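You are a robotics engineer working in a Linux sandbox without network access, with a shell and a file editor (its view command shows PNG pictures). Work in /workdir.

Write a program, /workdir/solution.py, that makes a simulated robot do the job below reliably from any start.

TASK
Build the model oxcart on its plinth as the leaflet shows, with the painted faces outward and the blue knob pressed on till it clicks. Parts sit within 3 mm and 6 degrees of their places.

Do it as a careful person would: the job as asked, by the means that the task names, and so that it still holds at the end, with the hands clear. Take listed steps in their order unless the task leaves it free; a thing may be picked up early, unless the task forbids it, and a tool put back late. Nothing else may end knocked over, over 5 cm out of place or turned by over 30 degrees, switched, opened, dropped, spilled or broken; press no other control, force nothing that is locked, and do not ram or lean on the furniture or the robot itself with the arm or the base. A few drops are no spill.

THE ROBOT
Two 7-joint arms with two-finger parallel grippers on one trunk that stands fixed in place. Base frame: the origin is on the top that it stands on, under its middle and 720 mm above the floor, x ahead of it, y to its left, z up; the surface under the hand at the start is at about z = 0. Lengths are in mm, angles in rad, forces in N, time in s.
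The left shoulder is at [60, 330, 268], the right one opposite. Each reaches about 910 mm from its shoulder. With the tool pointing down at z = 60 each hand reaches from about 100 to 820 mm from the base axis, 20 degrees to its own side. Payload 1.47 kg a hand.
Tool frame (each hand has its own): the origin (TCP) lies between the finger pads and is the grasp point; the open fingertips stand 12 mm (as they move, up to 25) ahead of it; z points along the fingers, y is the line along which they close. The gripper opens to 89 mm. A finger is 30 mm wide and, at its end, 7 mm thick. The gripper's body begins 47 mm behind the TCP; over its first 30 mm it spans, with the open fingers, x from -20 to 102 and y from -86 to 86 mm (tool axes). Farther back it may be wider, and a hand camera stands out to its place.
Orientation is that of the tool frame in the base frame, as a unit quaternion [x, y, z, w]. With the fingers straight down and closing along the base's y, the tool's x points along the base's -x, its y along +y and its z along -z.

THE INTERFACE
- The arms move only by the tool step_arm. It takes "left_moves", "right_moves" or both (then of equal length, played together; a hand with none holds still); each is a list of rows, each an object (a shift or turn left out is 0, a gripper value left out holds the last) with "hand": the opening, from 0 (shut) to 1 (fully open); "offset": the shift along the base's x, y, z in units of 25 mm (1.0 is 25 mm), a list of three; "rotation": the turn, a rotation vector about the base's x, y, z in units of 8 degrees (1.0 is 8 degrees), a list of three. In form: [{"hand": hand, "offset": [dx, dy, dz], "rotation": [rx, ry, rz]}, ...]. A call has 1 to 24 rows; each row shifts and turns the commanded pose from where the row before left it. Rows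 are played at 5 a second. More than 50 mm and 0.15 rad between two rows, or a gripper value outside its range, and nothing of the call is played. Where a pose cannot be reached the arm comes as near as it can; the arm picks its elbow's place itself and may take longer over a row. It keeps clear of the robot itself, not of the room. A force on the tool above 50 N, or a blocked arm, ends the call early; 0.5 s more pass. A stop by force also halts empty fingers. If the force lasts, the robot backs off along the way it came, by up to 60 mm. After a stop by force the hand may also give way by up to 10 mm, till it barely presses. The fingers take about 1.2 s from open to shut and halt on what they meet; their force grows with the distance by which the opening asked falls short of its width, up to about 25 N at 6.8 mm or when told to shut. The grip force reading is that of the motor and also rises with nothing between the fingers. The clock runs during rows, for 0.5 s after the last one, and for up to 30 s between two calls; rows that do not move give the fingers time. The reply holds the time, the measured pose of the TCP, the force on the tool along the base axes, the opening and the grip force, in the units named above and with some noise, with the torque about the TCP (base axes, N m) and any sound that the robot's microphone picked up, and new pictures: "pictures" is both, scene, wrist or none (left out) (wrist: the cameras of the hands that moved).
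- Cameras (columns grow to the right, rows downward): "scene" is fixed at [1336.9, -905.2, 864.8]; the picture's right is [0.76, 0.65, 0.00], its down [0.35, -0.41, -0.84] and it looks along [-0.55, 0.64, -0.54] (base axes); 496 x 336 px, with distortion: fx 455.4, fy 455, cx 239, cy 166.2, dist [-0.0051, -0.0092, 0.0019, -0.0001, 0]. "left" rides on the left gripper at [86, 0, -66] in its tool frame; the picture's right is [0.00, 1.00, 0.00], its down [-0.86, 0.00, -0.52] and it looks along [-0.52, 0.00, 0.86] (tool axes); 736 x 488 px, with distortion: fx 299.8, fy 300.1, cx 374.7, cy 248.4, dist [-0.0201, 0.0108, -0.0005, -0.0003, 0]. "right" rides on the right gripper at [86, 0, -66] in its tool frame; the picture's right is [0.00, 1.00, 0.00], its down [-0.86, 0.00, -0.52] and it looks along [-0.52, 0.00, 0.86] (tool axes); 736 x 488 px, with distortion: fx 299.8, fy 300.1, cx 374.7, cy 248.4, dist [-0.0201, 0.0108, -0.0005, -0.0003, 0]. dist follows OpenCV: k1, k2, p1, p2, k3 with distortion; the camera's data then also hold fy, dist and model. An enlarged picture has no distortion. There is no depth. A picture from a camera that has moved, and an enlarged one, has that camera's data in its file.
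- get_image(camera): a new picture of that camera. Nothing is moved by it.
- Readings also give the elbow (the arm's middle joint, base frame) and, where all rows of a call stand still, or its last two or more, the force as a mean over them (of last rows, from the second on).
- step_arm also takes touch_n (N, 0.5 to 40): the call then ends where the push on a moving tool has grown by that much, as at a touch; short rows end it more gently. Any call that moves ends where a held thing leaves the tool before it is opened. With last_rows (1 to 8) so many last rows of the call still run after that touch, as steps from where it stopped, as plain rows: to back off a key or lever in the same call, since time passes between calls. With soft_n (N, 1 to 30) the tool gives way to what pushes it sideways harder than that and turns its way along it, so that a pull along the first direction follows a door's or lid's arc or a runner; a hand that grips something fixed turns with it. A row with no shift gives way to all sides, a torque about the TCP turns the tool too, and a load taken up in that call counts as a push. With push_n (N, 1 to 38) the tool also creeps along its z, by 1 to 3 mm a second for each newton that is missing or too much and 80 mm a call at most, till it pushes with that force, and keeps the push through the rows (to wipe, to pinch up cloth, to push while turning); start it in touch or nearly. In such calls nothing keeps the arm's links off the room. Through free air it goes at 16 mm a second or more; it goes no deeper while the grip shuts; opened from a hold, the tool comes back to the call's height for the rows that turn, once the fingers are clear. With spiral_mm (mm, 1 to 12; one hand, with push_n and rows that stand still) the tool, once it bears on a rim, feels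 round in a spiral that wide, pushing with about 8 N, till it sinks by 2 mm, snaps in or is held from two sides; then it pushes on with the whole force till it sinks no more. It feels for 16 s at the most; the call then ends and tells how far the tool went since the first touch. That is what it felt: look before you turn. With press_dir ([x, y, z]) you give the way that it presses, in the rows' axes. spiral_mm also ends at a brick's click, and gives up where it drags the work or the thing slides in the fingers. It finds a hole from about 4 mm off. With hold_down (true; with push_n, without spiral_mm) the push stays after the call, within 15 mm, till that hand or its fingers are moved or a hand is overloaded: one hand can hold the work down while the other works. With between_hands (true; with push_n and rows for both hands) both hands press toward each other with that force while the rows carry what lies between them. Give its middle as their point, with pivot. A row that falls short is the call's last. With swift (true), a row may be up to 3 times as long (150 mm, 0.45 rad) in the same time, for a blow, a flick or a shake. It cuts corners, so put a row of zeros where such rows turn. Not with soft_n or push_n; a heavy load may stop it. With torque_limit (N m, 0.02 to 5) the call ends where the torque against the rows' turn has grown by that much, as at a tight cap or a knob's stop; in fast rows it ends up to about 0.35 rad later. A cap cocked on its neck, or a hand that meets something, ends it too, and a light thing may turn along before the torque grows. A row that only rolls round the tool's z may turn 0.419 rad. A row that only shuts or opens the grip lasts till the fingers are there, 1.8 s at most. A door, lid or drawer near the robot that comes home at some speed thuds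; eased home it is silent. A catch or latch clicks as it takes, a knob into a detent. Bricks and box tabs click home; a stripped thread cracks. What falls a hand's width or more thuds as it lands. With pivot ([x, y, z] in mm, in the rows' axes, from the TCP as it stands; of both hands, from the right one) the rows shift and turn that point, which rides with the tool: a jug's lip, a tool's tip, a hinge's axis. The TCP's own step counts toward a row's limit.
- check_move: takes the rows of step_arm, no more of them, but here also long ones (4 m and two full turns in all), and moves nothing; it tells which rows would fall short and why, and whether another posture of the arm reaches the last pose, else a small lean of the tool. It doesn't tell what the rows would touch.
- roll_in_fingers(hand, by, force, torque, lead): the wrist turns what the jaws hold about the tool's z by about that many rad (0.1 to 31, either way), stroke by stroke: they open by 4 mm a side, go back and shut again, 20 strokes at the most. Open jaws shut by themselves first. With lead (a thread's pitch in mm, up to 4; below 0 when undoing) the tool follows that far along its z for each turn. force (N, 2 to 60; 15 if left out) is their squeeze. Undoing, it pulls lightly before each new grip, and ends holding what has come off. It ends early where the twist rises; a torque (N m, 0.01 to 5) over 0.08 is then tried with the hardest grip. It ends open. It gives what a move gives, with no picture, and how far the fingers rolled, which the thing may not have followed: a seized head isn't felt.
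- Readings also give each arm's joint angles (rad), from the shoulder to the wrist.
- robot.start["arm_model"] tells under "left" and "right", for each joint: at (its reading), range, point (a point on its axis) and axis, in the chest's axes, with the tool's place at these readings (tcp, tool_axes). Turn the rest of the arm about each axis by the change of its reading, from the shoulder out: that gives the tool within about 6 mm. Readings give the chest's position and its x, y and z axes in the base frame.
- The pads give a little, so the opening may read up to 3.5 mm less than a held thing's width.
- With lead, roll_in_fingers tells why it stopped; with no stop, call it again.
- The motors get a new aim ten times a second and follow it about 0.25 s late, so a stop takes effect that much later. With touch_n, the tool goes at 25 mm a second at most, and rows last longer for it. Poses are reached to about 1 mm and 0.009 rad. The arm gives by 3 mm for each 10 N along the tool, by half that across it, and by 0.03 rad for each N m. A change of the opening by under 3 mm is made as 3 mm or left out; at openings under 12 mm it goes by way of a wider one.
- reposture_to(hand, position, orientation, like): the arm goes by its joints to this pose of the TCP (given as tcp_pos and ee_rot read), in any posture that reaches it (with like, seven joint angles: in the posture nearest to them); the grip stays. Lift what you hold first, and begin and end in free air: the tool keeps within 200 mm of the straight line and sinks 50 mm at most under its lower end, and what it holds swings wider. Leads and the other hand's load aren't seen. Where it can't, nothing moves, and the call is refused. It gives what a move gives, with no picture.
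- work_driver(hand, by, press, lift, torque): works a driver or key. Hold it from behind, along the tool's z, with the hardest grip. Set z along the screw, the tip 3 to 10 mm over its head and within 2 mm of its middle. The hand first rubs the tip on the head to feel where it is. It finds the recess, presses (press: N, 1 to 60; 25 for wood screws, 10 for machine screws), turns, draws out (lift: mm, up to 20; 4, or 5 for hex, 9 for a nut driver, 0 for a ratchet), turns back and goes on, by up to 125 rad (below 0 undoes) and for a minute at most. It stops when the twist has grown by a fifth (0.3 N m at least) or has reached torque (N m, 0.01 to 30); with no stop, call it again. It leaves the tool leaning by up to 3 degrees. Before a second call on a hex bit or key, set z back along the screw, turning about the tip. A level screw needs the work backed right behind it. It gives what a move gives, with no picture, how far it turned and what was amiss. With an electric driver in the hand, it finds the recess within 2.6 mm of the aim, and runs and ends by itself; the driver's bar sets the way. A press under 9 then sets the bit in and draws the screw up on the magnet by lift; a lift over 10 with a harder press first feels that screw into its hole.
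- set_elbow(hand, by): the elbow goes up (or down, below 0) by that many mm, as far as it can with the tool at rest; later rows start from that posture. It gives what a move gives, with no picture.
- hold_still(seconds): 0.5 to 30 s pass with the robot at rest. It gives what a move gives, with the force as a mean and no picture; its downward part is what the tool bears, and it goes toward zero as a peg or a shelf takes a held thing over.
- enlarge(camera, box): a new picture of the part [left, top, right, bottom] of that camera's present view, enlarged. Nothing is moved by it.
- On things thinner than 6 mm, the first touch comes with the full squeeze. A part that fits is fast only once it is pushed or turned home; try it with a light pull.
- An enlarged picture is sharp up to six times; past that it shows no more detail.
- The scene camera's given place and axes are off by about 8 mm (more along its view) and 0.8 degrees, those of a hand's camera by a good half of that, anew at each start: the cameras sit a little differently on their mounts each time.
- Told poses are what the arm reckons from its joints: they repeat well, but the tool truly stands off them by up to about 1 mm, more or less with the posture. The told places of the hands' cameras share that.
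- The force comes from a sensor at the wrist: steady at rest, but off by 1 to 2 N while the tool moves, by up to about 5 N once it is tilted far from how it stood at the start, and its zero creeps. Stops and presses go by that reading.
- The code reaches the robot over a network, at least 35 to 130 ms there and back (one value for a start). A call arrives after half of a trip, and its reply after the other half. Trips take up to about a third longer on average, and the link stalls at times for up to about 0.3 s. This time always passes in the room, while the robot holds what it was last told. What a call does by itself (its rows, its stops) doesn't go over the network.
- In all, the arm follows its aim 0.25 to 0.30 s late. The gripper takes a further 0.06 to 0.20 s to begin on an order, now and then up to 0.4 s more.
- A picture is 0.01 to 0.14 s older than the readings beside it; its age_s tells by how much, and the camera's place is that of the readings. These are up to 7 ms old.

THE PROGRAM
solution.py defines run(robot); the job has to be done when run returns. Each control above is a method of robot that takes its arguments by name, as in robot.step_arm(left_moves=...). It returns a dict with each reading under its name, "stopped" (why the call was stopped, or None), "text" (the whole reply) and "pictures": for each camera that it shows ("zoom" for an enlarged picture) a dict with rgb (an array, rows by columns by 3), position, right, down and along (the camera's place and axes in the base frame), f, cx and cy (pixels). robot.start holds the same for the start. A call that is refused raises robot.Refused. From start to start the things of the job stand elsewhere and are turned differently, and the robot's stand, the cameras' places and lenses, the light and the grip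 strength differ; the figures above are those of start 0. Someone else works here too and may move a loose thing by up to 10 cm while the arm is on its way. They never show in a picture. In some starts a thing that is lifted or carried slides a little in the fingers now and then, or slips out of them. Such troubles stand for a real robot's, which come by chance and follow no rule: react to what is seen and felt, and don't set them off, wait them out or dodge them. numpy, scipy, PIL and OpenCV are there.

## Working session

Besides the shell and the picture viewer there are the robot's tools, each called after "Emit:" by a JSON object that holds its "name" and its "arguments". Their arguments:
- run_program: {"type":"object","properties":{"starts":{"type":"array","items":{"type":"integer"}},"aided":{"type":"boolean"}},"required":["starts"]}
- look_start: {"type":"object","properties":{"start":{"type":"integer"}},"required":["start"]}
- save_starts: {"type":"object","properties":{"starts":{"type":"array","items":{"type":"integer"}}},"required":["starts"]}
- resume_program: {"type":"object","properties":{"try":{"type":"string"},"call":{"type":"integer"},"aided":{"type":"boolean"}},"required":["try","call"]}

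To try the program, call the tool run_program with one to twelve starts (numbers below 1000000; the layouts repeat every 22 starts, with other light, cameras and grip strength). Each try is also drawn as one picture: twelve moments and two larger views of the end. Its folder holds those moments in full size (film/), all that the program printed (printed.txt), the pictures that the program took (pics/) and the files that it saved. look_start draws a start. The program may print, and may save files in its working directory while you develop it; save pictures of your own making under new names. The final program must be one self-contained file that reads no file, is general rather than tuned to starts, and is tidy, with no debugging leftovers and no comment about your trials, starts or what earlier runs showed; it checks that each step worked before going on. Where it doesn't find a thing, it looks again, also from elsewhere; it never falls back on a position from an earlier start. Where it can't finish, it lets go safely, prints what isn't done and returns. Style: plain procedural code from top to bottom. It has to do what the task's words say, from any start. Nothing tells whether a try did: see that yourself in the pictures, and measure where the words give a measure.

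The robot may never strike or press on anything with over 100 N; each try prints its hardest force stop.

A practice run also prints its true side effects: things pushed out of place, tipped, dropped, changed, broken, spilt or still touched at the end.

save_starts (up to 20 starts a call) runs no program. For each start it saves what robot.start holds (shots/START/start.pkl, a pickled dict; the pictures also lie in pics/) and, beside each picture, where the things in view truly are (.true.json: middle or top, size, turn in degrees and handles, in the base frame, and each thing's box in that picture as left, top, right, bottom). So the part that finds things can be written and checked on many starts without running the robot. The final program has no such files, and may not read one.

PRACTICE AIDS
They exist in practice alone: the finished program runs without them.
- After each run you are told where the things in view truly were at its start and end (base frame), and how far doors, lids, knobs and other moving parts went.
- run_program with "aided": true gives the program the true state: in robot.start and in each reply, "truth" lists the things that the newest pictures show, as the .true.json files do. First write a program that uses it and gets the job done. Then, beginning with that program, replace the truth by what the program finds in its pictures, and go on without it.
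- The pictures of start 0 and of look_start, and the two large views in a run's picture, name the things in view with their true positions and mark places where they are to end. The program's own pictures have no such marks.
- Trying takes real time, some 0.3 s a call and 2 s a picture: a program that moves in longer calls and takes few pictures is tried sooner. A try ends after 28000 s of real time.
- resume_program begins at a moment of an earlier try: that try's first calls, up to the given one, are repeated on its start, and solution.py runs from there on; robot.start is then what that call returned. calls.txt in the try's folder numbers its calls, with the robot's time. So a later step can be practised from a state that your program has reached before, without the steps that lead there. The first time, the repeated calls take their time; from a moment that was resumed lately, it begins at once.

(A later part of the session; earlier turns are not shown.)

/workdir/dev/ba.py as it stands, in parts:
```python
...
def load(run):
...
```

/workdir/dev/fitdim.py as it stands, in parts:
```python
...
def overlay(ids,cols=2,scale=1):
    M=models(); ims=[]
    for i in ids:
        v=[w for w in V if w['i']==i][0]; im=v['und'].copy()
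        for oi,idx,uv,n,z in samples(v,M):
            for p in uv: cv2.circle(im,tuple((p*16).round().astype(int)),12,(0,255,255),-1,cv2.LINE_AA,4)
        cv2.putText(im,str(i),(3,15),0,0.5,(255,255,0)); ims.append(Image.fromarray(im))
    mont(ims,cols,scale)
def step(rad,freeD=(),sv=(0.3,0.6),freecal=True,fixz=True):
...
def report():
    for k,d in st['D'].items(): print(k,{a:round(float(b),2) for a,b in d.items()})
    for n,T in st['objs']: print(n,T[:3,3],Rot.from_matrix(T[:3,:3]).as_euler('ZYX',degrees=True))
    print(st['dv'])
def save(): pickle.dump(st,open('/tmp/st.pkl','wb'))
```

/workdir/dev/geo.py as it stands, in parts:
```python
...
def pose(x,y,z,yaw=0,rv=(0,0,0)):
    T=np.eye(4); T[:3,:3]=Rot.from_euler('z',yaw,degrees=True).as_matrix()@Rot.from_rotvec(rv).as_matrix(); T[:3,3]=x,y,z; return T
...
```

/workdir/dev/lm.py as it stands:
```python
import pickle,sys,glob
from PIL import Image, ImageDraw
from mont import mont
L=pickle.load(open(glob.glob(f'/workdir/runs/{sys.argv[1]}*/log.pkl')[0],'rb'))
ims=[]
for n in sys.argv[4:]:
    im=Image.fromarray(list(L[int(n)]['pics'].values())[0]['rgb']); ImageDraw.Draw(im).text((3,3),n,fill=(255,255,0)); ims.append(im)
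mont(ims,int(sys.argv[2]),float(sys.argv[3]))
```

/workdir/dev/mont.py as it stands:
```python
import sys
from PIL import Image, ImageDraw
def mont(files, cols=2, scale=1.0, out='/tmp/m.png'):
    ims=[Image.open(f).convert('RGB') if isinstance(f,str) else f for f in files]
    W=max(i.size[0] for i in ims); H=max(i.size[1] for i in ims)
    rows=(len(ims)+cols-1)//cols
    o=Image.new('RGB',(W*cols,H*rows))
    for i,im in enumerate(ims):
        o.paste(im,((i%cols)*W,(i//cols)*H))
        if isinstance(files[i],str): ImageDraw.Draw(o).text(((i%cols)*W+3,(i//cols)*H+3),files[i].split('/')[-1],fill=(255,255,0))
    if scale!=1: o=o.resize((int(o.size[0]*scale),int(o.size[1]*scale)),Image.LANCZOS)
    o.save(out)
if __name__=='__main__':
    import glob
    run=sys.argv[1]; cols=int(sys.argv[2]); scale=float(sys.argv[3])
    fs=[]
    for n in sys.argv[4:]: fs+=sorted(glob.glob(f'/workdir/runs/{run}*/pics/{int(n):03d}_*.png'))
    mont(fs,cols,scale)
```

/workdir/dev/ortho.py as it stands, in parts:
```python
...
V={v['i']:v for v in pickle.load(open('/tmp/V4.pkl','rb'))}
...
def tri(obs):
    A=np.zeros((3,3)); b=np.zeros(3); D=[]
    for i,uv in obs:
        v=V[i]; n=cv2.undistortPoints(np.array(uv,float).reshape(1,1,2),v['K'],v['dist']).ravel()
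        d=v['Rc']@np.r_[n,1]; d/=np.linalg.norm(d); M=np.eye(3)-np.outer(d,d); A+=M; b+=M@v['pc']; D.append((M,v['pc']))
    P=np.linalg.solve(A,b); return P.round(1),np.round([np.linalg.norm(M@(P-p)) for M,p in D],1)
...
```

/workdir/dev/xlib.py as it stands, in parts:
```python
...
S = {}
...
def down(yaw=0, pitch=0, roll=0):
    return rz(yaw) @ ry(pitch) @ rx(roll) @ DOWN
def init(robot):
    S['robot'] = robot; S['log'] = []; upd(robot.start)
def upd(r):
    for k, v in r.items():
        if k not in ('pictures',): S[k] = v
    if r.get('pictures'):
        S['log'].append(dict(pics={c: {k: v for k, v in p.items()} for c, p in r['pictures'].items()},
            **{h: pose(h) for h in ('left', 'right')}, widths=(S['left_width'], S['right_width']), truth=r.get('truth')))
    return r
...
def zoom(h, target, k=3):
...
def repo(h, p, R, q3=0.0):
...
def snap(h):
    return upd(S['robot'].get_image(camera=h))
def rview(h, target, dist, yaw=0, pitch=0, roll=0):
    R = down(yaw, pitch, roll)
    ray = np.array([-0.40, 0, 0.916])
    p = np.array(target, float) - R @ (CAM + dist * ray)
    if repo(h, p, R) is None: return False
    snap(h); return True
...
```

View /tmp/m.png

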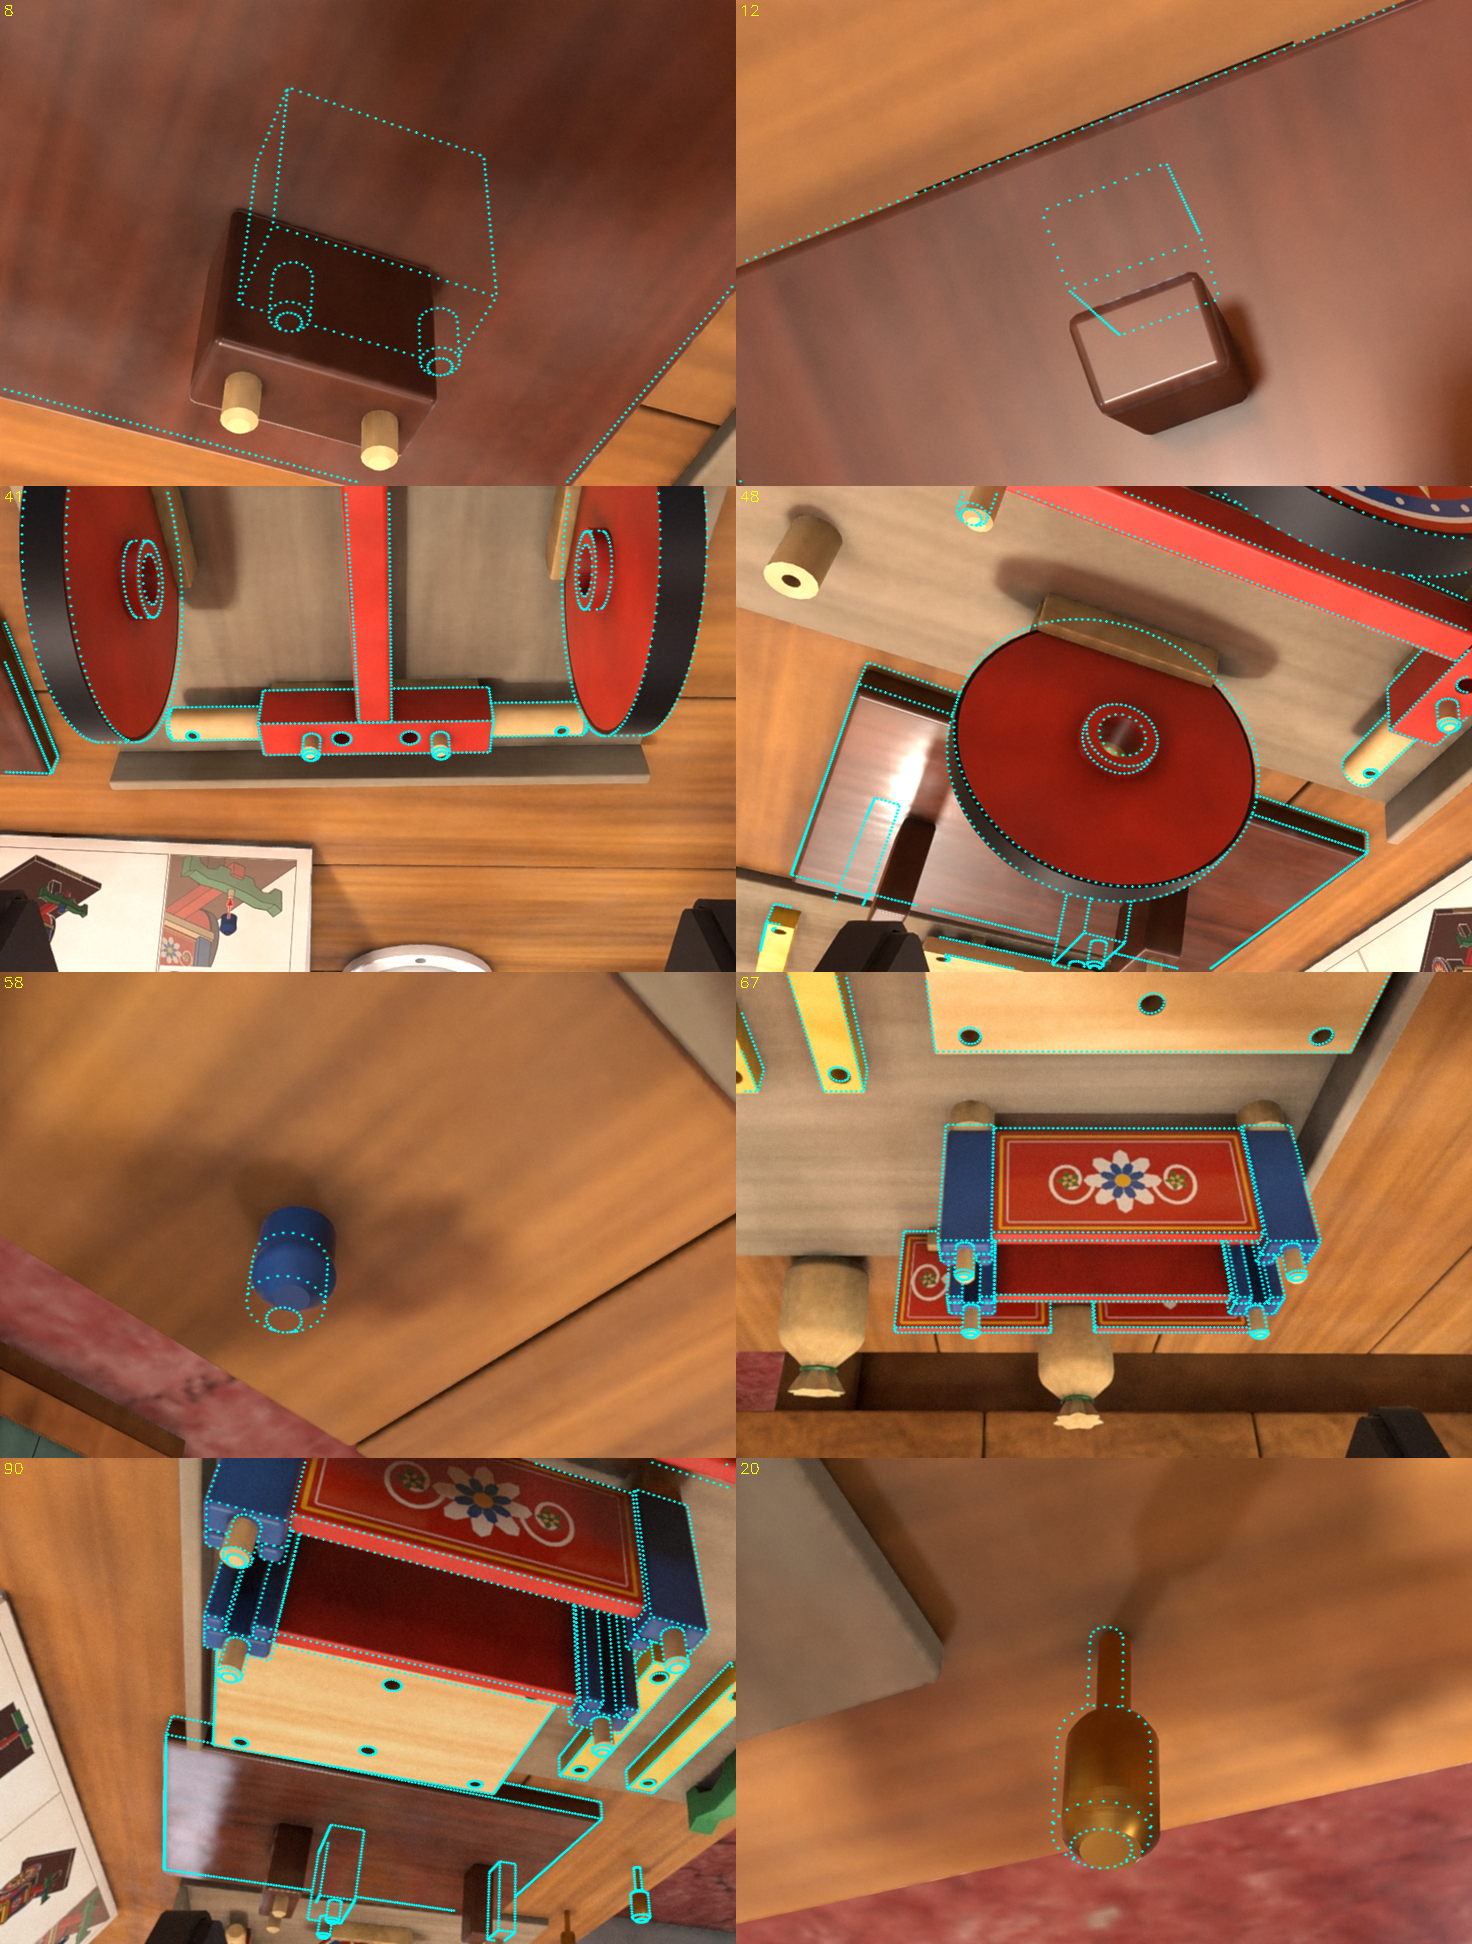

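```bash
cd /workdir/dev; python3 - <<'EOF'
from ortho import *
print(tri([(8,(240,420)),(8+3,(0,0))][:1]+[(8,(240,420))])[0]) if 0 else None
import numpy as np
def bp(i,uv,z):
    v=V[i]; d=v['Rc']@np.array([(uv[0]-v['K'][0,2])/v['K'][0,0],(uv[1]-v['K'][1,2])/v['K'][1,1],1]); return (v['pc']+d*(z-v['pc'][2])/d[2]).round(1)
print(bp(8,(240,423),73),bp(8,(379,461),73))
for z in (55,60,65): print(z,bp(8,(217,340),z),bp(8,(434,400),z),bp(8,(192,397),z),'post',bp(12,(1069-736,318),z),bp(12,(1197-736,272),z),bp(12,(1228-736,365),z))
print(bp(8,(233,210),12),bp(12,(1250-736,395),12))
print(bp(58,(287,1297-972),20))
EOF
```

```text
[422.2  -0.7  73. ] [420.9 -32.5  73. ]
55 [426.5   7.4  55. ] [425.5 -44.1  55. ] [406.7   8.   55. ] post [564.   -7.5  55. ] [562.9 -31.3  55. ] [547.7 -31.1  55. ]
60 [431.5   8.2  60. ] [430.5 -41.9  60. ] [412.2   8.8  60. ] post [562.9  -8.2  60. ] [561.9 -31.5  60. ] [547.  -31.3  60. ]
65 [436.4   9.   65. ] [435.5 -39.7  65. ] [417.7   9.6  65. ] post [561.9  -8.9  65. ] [560.9 -31.7  65. ] [546.3 -31.5  65. ]
[428.1   8.3  12. ] [546.7 -31.7  12. ]
[ 484.3 -519.6   20. ]
```

```bash
cd /workdir/dev; time python3 -c "
from fitdim import *
st['D']['plinth'].update(bx=-50,bz=60,bl=10,bw=25,qx=82,ql=8,qw=12,qz=62)
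st['objs'][-1][1]=pose(484.3,-519.6,0)
st['D']['pin'].update(r=2.2)
for r in (3,2,1.5): step(r)
al=list(st['D'])
for r in (2,1.5,1.5,1,1,.7,.7): step(r,al)
report(); save()
overlay([8,12,41,48,58,61,79,20])"
```

```text
3 {'plinth': 0.77, 'wheel': 0.72, 'floor': 0.5, 'side': 0.7, 'pin': 0.76, 'chassis': 0.53, 'bar': 0.31, 'knob': 0.9, 'gate': 0.73} [  1.61  -3.3    1.37   6.07  -6.49 -12.4 ] [-2.88 -3.98  0.05 -0.57 -4.89 -3.77]
2 {'plinth': 0.56, 'wheel': 0.45, 'floor': 0.31, 'side': 0.5, 'pin': 0.27, 'chassis': 0.31, 'bar': 0.18, 'knob': 0.3, 'gate': 0.4} [  1.6   -3.34   1.3    6.41  -6.49 -12.47] [-3.   -3.86  0.08 -0.06 -4.66 -4.05]
1.5 {'plinth': 0.47, 'wheel': 0.37, 'floor': 0.26, 'side': 0.4, 'pin': 0.26, 'chassis': 0.26, 'bar': 0.16, 'knob': 0.27, 'gate': 0.31} [  1.62  -3.33   1.25   6.65  -6.62 -12.6 ] [-3.12 -3.8   0.11  0.14 -4.36 -4.1 ]
2 {'plinth': 0.52, 'wheel': 0.4, 'floor': 0.25, 'side': 0.44, 'pin': 0.29, 'chassis': 0.26, 'bar': 0.16, 'knob': 0.28, 'gate': 0.34} [  1.71  -3.56   1.41   5.52  -7.15 -12.65] [-3.26 -4.11  0.33 -0.31 -3.99 -3.58]
1.5 {'plinth': 0.35, 'wheel': 0.2, 'floor': 0.14, 'side': 0.31, 'pin': 0.2, 'chassis': 0.16, 'bar': 0.13, 'knob': 0.19, 'gate': 0.29} [  1.72  -3.6    1.37   5.08  -7.28 -12.59] [-3.27 -4.31  0.37 -0.61 -4.02 -3.29]
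1.5 {'plinth': 0.3, 'wheel': 0.14, 'floor': 0.14, 'side': 0.27, 'pin': 0.21, 'chassis': 0.14, 'bar': 0.12, 'knob': 0.19, 'gate': 0.28} [  1.71  -3.61   1.31   4.85  -7.27 -12.58] [-3.24 -4.4   0.33 -0.77 -4.14 -3.07]
1 {'plinth': 0.24, 'wheel': 0.12, 'floor': 0.13, 'side': 0.22, 'pin': 0.2, 'chassis': 0.13, 'bar': 0.11, 'knob': 0.18, 'gate': 0.25} [  1.71  -3.6    1.31   4.74  -7.26 -12.57] [-3.18 -4.47  0.32 -0.83 -4.35 -2.89]
1 {'plinth': 0.23, 'wheel': 0.11, 'floor': 0.13, 'side': 0.21, 'pin': 0.19, 'chassis': 0.12, 'bar': 0.11, 'knob': 0.18, 'gate': 0.24} [  1.7   -3.59   1.31   4.67  -7.26 -12.56] [-3.11 -4.52  0.3  -0.92 -4.55 -2.82]
0.7 {'plinth': 0.22, 'wheel': 0.11, 'floor': 0.13, 'side': 0.19, 'pin': 0.18, 'chassis': 0.12, 'bar': 0.1, 'knob': 0.18, 'gate': 0.21} [  1.71  -3.61   1.34   4.56  -7.27 -12.57] [-3.07 -4.56  0.3  -0.94 -4.66 -2.79]
0.7 {'plinth': 0.22, 'wheel': 0.1, 'floor': 0.13, 'side': 0.18, 'pin': 0.18, 'chassis': 0.12, 'bar': 0.1, 'knob': 0.18, 'gate': 0.2} [  1.72  -3.62   1.37   4.47  -7.32 -12.58] [-3.04 -4.59  0.3  -0.96 -4.75 -2.75]
plinth {'L': 129.97, 'W': 100.11, 'h': 13.62, 'bx': -49.79, 'bl': 10.37, 'bw': 25.4, 'bz': 60.71, 'py': 16.04, 'pr': 4.11, 'pz': 72.97, 'pc': 1.66, 'qx': 82.37, 'ql': 7.47, 'qw': 11.3, 'qz': 65.36}
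chassis {'a': 11.03, 'b': 53.9, 'z': 10.88, 'ar': 8.07, 'ae': 99.19, 'ac': 2.05, 'hy': 16.02, 'hr': 4.11, 'py': 30.04, 'pr': 4.08, 'pz': 20.59, 'pc': 1.6, 'ly': 87.08, 'lr': 2.51, 'tw': 7.76, 't0': -3.81, 't1': 10.22, 'te': 187.91, 'kx': 176.24, 'kr': 4.04, 'kz': 36.44}
wheel {'R': 54.87, 't': 5.73, 'ir': 14.11, 'ih': 11.5, 'orr': 14.05, 'oh': 12.52, 'br': 8.38}
pin {'r': 2.41, 's': 19.45, 'c0': 2.01, 'R': 6.48, 'c1': 3.19, 'H': 40.66, 'rt': 4.07, 'rb': 5.31}
floor {'L': 75.38, 'W': 52.26, 'h': 9.7, 'hx': 62.13, 'hy': 44.57, 'hr': 3.57, 'my': 30.08, 'mr': 3.92}
side {'L': 51.87, 't': 3.55, 'h': 50.75, 'pe': 71.52, 'pw': 4.69, 'ph': 56.33, 'rd': 10.0, 'r0': 58.37, 'r1': 65.88, 'rh': 56.13, 'gx': 62.1, 'gr': 3.66, 'gz': 68.73, 'gc': 0.82, 'bz': -9.5}
gate {'L': 38.5, 't': 2.92, 'h': 56.05}
bar {'L': 54.05, 'W': 8.02, 'h': 11.34, 'hy': 44.57, 'hr': 3.97}
knob {'r': 9.14, 'h': 15.33, 'H': 20.88, 'rt': 4.08}
plinth [471.68 -17.91   0.  ] [-1.7 -0.  -0. ]
chassis [ 399.56 -290.96   27.08] [2.19 0.17 0.04]
wheel [ 513.87 -371.76   63.51] [-177.82   -0.      0.04]
wheel [ 507.34 -201.68   63.54] [ 2.13  0.   -0.01]
pin [ 664.55 -117.12    0.  ] [-0. -0. -0.]
pin [678.63 -10.97  -0.  ] [ 0. -0. -0.]
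floor [447.08 161.5   16.  ] [ 0.22  0.   -0.  ]
side [449.7  266.89  20.67] [-179.78   -0.03    0.09]
side [449.5  316.6   20.76] [0.21 0.07 0.1 ]
gate [414.19 364.44   8.  ] [ 0.03  0.14 -0.14]
gate [514.24 364.49   8.  ] [ 0.23  0.07 -0.64]
bar [561.23 187.03   8.  ] [ 0.24 -0.    0.  ]
bar [603.31 187.25   8.  ] [ 0.23 -0.    0.  ]
knob [ 483.78 -517.88   -0.  ] [ 0.  0. -0.]
[[ 0.    0.    0.    0.    0.    0.  ]
 [ 0.    0.    0.    0.    0.    0.  ]
 [-0.43 -0.01 -0.35 -0.34 -0.3  -1.1 ]
 [-0.12  0.3  -0.23 -0.4  -0.09  0.26]
 [ 0.19 -0.2   0.45  0.08  0.32 -0.08]
 [ 0.31 -0.19  0.5  -0.08 -0.52 -0.17]
 [ 0.11 -0.33  0.08  0.26  0.47  0.33]
 [ 0.22  0.    0.22  0.05  0.05  0.22]
 [-0.04 -0.19  0.31  0.1   0.01  0.03]
 [-0.06  0.2  -0.35  0.2   0.4   0.1 ]
 [-0.09 -0.19 -0.41 -0.26  0.04  0.21]
 [-0.1   0.02 -0.1   0.1  -0.03  0.2 ]
 [ 0.09  0.11 -0.25 -0.04 -0.92 -0.53]
 [-0.06  0.08  0.16 -0.04  0.31  0.21]
 [ 0.01  0.34 -0.01  0.37  0.34  0.45]
 [-0.02  0.1   0.07 -0.02 -0.04 -0.12]
 [-0.03 -0.06 -0.1   0.04 -0.05  0.01]
 [-0.05  0.13  0.28 -0.33 -0.69 -0.5 ]
 [-0.09 -0.07  0.12 -0.58  0.43 -0.33]
 [-0.01  0.02 -0.01  0.03  0.16 -0.32]
 [ 0.06 -0.21 -0.13  0.2  -0.45  0.14]
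 [-0.09 -0.05 -0.12  0.5   0.03  0.2 ]
 [ 0.18  0.18 -0.15  0.18  0.52  0.81]]
real	0m14.612s
user	0m16.336s
sys	0m0.576s
```

View /tmp/m.png

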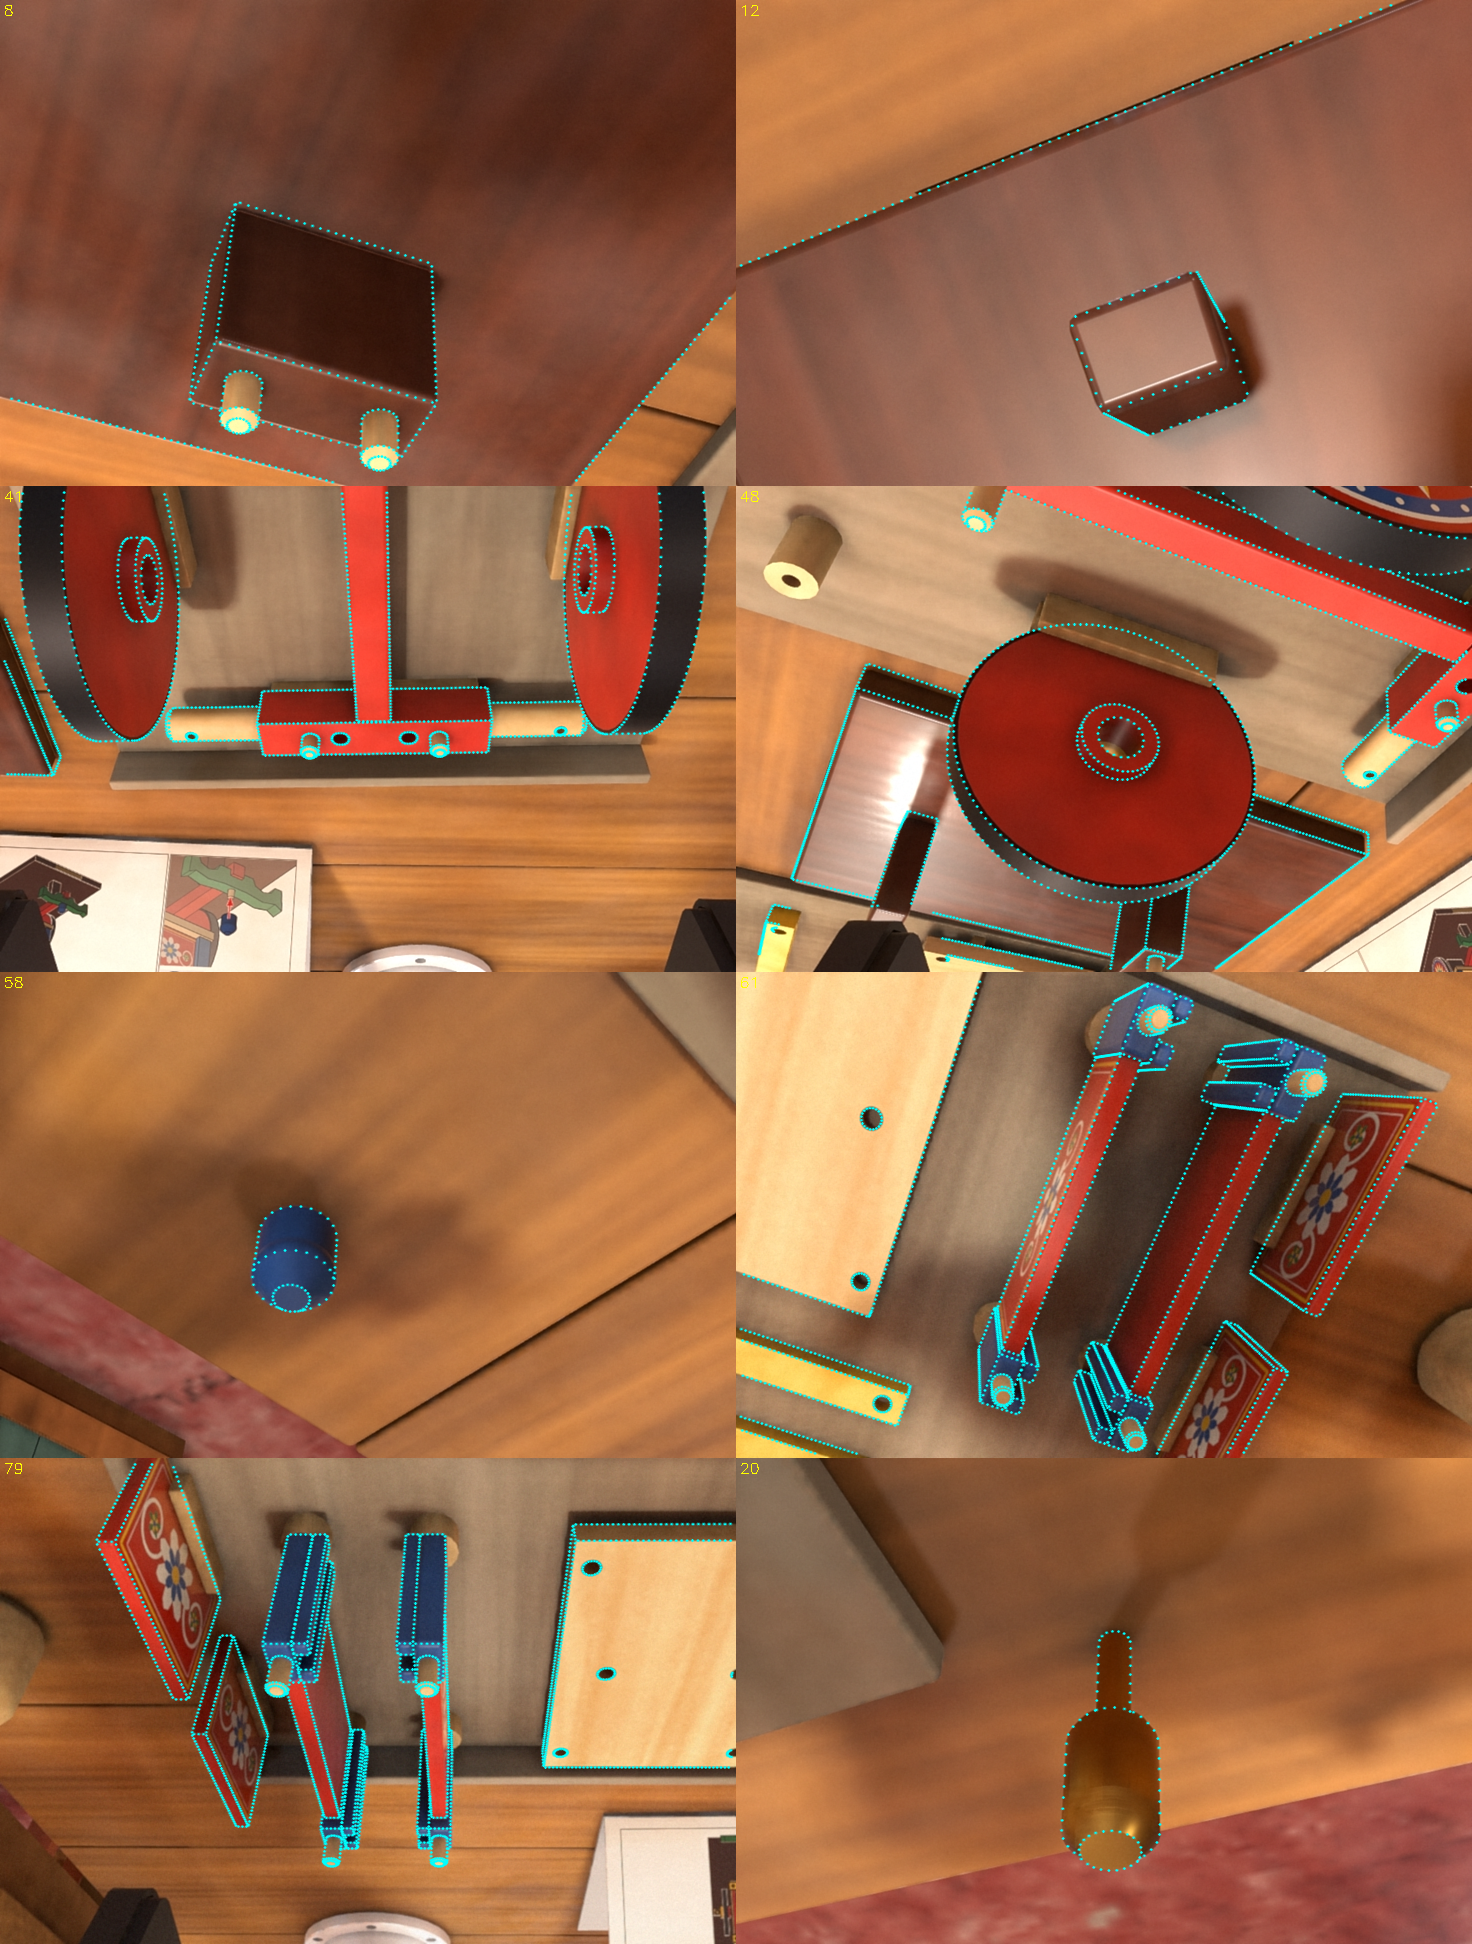

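```bash
cd /workdir/dev; cat > e3.py <<'EOF'
def run(robot):
    init(robot)
    repo('right', [400, -400, 330], down(-90))
    for yaw, pitch in [(20, 10), (90, 0), (200, 0), (270, -15)]:
        if rview('left', [670, 167, 10], 250, yaw, pitch): robot.hold_still(seconds=1); snap('left'); zoom('left', [685, 167, 10], 2.5)
    for yaw, pitch in [(30, 10), (90, 0), (180, -10), (270, -15)]:
        if rview('left', [626, 399, 23], 220, yaw, pitch): robot.hold_still(seconds=1); snap('left'); zoom('left', [626, 399, 23], 3)
    for yaw, pitch in [(100, -30), (180, -35), (270, -15)]:
        if rview('left', [356, 410, 37], 250, yaw, pitch): robot.hold_still(seconds=1); snap('left'); zoom('left', [356, 410, 37], 3)
    for yaw, pitch in [(90, -40), (180, -35), (130, -35), (90, 25), (270, -15)]:
        if rview('left', [400, 124, 20], 280, yaw, pitch): robot.hold_still(seconds=1); snap('left'); zoom('left', [400, 124, 20], 2.5);  zoom('left', [350, 90, 20], 6)
    repo('left', [480, 0, 200], down(90))
    h = 'left'
    for i in range(4):
        upd(robot.hold_still(seconds=0.5)); print(S['clock'], pose(h)[0])
    for d in ([0.3,0,0],[0.3,0,0],[0,0.3,0],[0,-0.6,0],[0,0,-1],[0,0,-1],[0,0,0],[0,0,0],[0,0,0],[5,0,0],[-5,0,0],[0,0,-30],[0,0,0],[0,0,0],[0,30,0],[0,0,0],[0,0,0]):
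        p0 = pose(h)[0]
        upd(robot.step_arm(left_moves=[dict(offset=list(np.array(d) / 25))])); p1 = pose(h)[0]
        upd(robot.hold_still(seconds=0.5)); p2 = pose(h)[0]
        upd(robot.hold_still(seconds=1)); p3 = pose(h)[0]
        print(d, p1 - p0, p2 - p0, p3 - p0, p3, S['left_ft_force'], S['left_ee_rot'])
    save()
EOF
cat xlib.py e3.py > ../solution.py
```

```text
(no output)
```

Emit:
{"name": "run_program", "arguments": {"starts": [9]}}

```text
start 9: the program ran to its end; ended at 143 s after 142 calls; force stops 0; side effects: none; picture: runs/005_start9/film.png
truly, at the start (base frame, mm): dark plinth middle [470.0, -89.0, 37.0], turned 90.0 degrees; red chassis middle [485.0, -345.0, 40.0], turned 90.0 degrees; painted wheel middle [508.0, -431.0, 63.0], turned 180.0 degrees; brass linchpin middle [490.0, -518.0, 21.0], turned 104.0 degrees; painted wheel middle [508.0, -260.0, 63.0], turned 0.0 degrees; brass linchpin middle [685.0, -211.0, 21.0], turned -34.0 degrees; cart floor middle [422.0, 124.0, 21.0], turned 88.0 degrees; painted cart side middle [429.0, 232.0, 50.0], turned -92.0 degrees; painted cart side middle [430.0, 276.0, 50.0], turned 88.0 degrees; painted end gate middle [397.0, 328.0, 37.0], turned 178.0 degrees; painted end gate middle [497.0, 325.0, 37.0], turned 178.0 degrees; little coffee sack middle [356.0, 410.0, 37.0], turned 32.0 degrees; little coffee sack middle [626.0, 399.0, 23.0], turned 2.0 degrees; yellow tie bar middle [626.0, 266.0, 14.0], turned 6.0 degrees; yellow tie bar middle [579.0, 144.0, 14.0], turned 88.0 degrees; green yoke middle [685.0, 167.0, 8.0], turned 105.0 degrees
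truly, at the end (base frame, mm): dark plinth middle [470.0, -89.0, 37.0], turned 90.0 degrees; red chassis middle [485.0, -345.0, 40.0], turned 90.0 degrees; painted wheel middle [508.0, -431.0, 63.0], turned 180.0 degrees; brass linchpin middle [490.0, -518.0, 21.0], turned 104.0 degrees; painted wheel middle [508.0, -260.0, 63.0], turned 0.0 degrees; brass linchpin middle [685.0, -211.0, 21.0], turned -34.0 degrees; cart floor middle [422.0, 124.0, 21.0], turned 88.0 degrees; painted cart side middle [429.0, 232.0, 50.0], turned -92.0 degrees; painted cart side middle [430.0, 276.0, 50.0], turned 88.0 degrees; painted end gate middle [397.0, 328.0, 37.0], turned 178.0 degrees; painted end gate middle [497.0, 325.0, 37.0], turned 178.0 degrees; little coffee sack middle [356.0, 410.0, 37.0], turned 32.0 degrees; little coffee sack middle [626.0, 399.0, 23.0], turned 2.0 degrees; yellow tie bar middle [626.0, 266.0, 14.0], turned 6.0 degrees; yellow tie bar middle [579.0, 144.0, 14.0], turned 88.0 degrees; green yoke middle [685.0, 167.0, 8.0], turned 105.0 degrees
.95 -1.68] dt 4.5 None
left repo [400.2 198.3 196.5] err [ 0.2  -0.11 -0.76] [-0.03 -0.1  -0.15] dq [-0.04 -0.    0.04  0.    0.02  0.   -0.02] q [ 0.24 -0.37  0.    2.53  0.32  0.94  1.63] dt 6.5 None
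left repo [479.9  -0.8 200.2] err [-0.1 -0.8  0.2] [-0.   -0.16 -0.16] dq [-0.05 -0.    0.06  0.   -0.02 -0.    0.01] q [ 0.67  0.24  0.    1.83  0.    1.08 -0.9 ] dt 5.6 None
79.3 [479.9  -0.4 200.1]
80.7 [479.9  -0.4 200.1]
81.7 [479.9  -0.4 200.1]
82.8 [479.9  -0.4 200.1]
[0.3, 0, 0] [0. 0. 0.] [0. 0. 0.] [0. 0. 0.] [479.9  -0.4 200.1] [0.3, 0.4, -0.5] [-0.707, 0.708, -0.001, 0.001]
[0.3, 0, 0] [1.  0.5 0.1] [0.9 0.4 0.1] [0.9 0.4 0.1] [480.8  -0.  200.2] [0.2, 0.5, -0.2] [-0.707, 0.708, -0.001, 0.001]
[0, 0.3, 0] [0. 0. 0.] [0. 0. 0.] [0. 0. 0.] [480.8  -0.  200.2] [0.2, 0.7, 0.0] [-0.707, 0.708, -0.001, 0.001]
[0, -0.6, 0] [0. 0. 0.] [0. 0. 0.] [0. 0. 0.] [480.8  -0.  200.2] [0.1, 0.5, -0.4] [-0.707, 0.708, -0.001, 0.001]
[0, 0, -1] [ 0.1  0.1 -0.9] [ 0.1  0.1 -0.8] [ 0.1  0.1 -0.8] [480.9   0.1 199.4] [0.0, 0.4, 0.0] [-0.707, 0.708, -0.001, 0.001]
[0, 0, -1] [-0.3  0.  -1.2] [-0.3  0.  -1.1] [-0.3  0.  -1.1] [480.6   0.1 198.3] [0.2, 0.4, 0.0] [-0.707, 0.708, -0.001, 0.001]
[0, 0, 0] [0. 0. 0.] [0. 0. 0.] [0. 0. 0.] [480.6   0.1 198.3] [0.3, 0.3, -0.1] [-0.707, 0.708, -0.001, 0.001]
[0, 0, 0] [0. 0. 0.] [0. 0. 0.] [0. 0. 0.] [480.6   0.1 198.3] [0.4, 0.5, 0.1] [-0.707, 0.708, -0.001, 0.001]
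[0, 0, 0] [0. 0. 0.] [0. 0. 0.] [0. 0. 0.] [480.6   0.1 198.3] [0.4, 0.5, -0.1] [-0.707, 0.708, -0.001, 0.001]
[5, 0, 0] [ 5.1  0.2 -0.3] [5.1 0.  0. ] [5.1 0.  0. ] [485.7   0.1 198.3] [0.1, -0.1, -0.2] [-0.707, 0.708, -0.001, 0.001]
[-5, 0, 0] [-4.7 -0.2  0.5] [-4.7  0.   0.1] [-4.7  0.   0.2] [481.    0.1 198.5] [0.3, 0.3, -0.1] [-0.707, 0.708, -0.001, 0.001]
[0, 0, -30] [ -0.6  -0.5 -30.2] [ -0.6  -0.5 -30.6] [ -0.6  -0.5 -30.6] [480.4  -0.4 167.9] [0.7, 0.5, 0.0] [-0.707, 0.708, -0.001, 0.001]
[0, 0, 0] [0. 0. 0.] [0.1 0.  0. ] [0. 0. 0.] [480.4  -0.4 167.9] [0.4, 0.5, -0.1] [-0.707, 0.708, -0.001, 0.001]
[0, 0, 0] [0.1 0.  0. ] [0. 0. 0.] [0. 0. 0.] [480.4  -0.4 167.9] [0.4, 0.7, 0.0] [-0.707, 0.708, -0.001, 0.001]
[0, 30, 0] [ 0.7 30.6  0.2] [ 0.5 30.2 -0.1] [ 0.5 30.2 -0.1] [480.9  29.8 167.8] [0.2, 0.7, 0.1] [0.707, -0.707, 0.001, -0.001]
[0, 0, 0] [0. 0. 0.] [0. 0. 0.] [0. 0. 0.] [480.9  29.8 167.8] [0.1, 0.8, -0.1] [0.707, -0.707, 0.001, -0.001]
[0, 0, 0] [0. 0. 0.] [0. 0. 0.] [0. 0. 0.] [480.9  29.8 167.8] [0.0, 0.5, -0.3] [-0.707, 0.708, -0.001, 0.001]
```

```bash
cd /workdir/dev; python3 - <<'EOF'
import pickle
L=pickle.load(open('/workdir/runs/005_start9/log.pkl','rb'))
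print([(i,list(l['pics'])[0][0]+l.get('cam','')[:1]) for i,l in enumerate(L)])
EOF
python3 lm.py 005 2 1 3 9 15 21 27 30; cp /tmp/m.png /tmp/m1.png; python3 lm.py 005 2 1 36 37 40 45 49 53; cp /tmp/m.png /tmp/m2.png
```

```text
[(0, 's'), (1, 'l'), (2, 'l'), (3, 'zl'), (4, 'l'), (5, 'l'), (6, 'zl'), (7, 'l'), (8, 'l'), (9, 'zl'), (10, 'l'), (11, 'l'), (12, 'zl'), (13, 'l'), (14, 'l'), (15, 'zl'), (16, 'l'), (17, 'l'), (18, 'zl'), (19, 'l'), (20, 'l'), (21, 'zl'), (22, 'l'), (23, 'l'), (24, 'zl'), (25, 'l'), (26, 'l'), (27, 'zl'), (28, 'l'), (29, 'l'), (30, 'zl'), (31, 'l'), (32, 'l'), (33, 'zl'), (34, 'l'), (35, 'l'), (36, 'zl'), (37, 'zl'), (38, 'l'), (39, 'l'), (40, 'zl'), (41, 'zl'), (42, 'l'), (43, 'l'), (44, 'zl'), (45, 'zl'), (46, 'l'), (47, 'l'), (48, 'zl'), (49, 'zl'), (50, 'l'), (51, 'l'), (52, 'zl'), (53, 'zl')]
```

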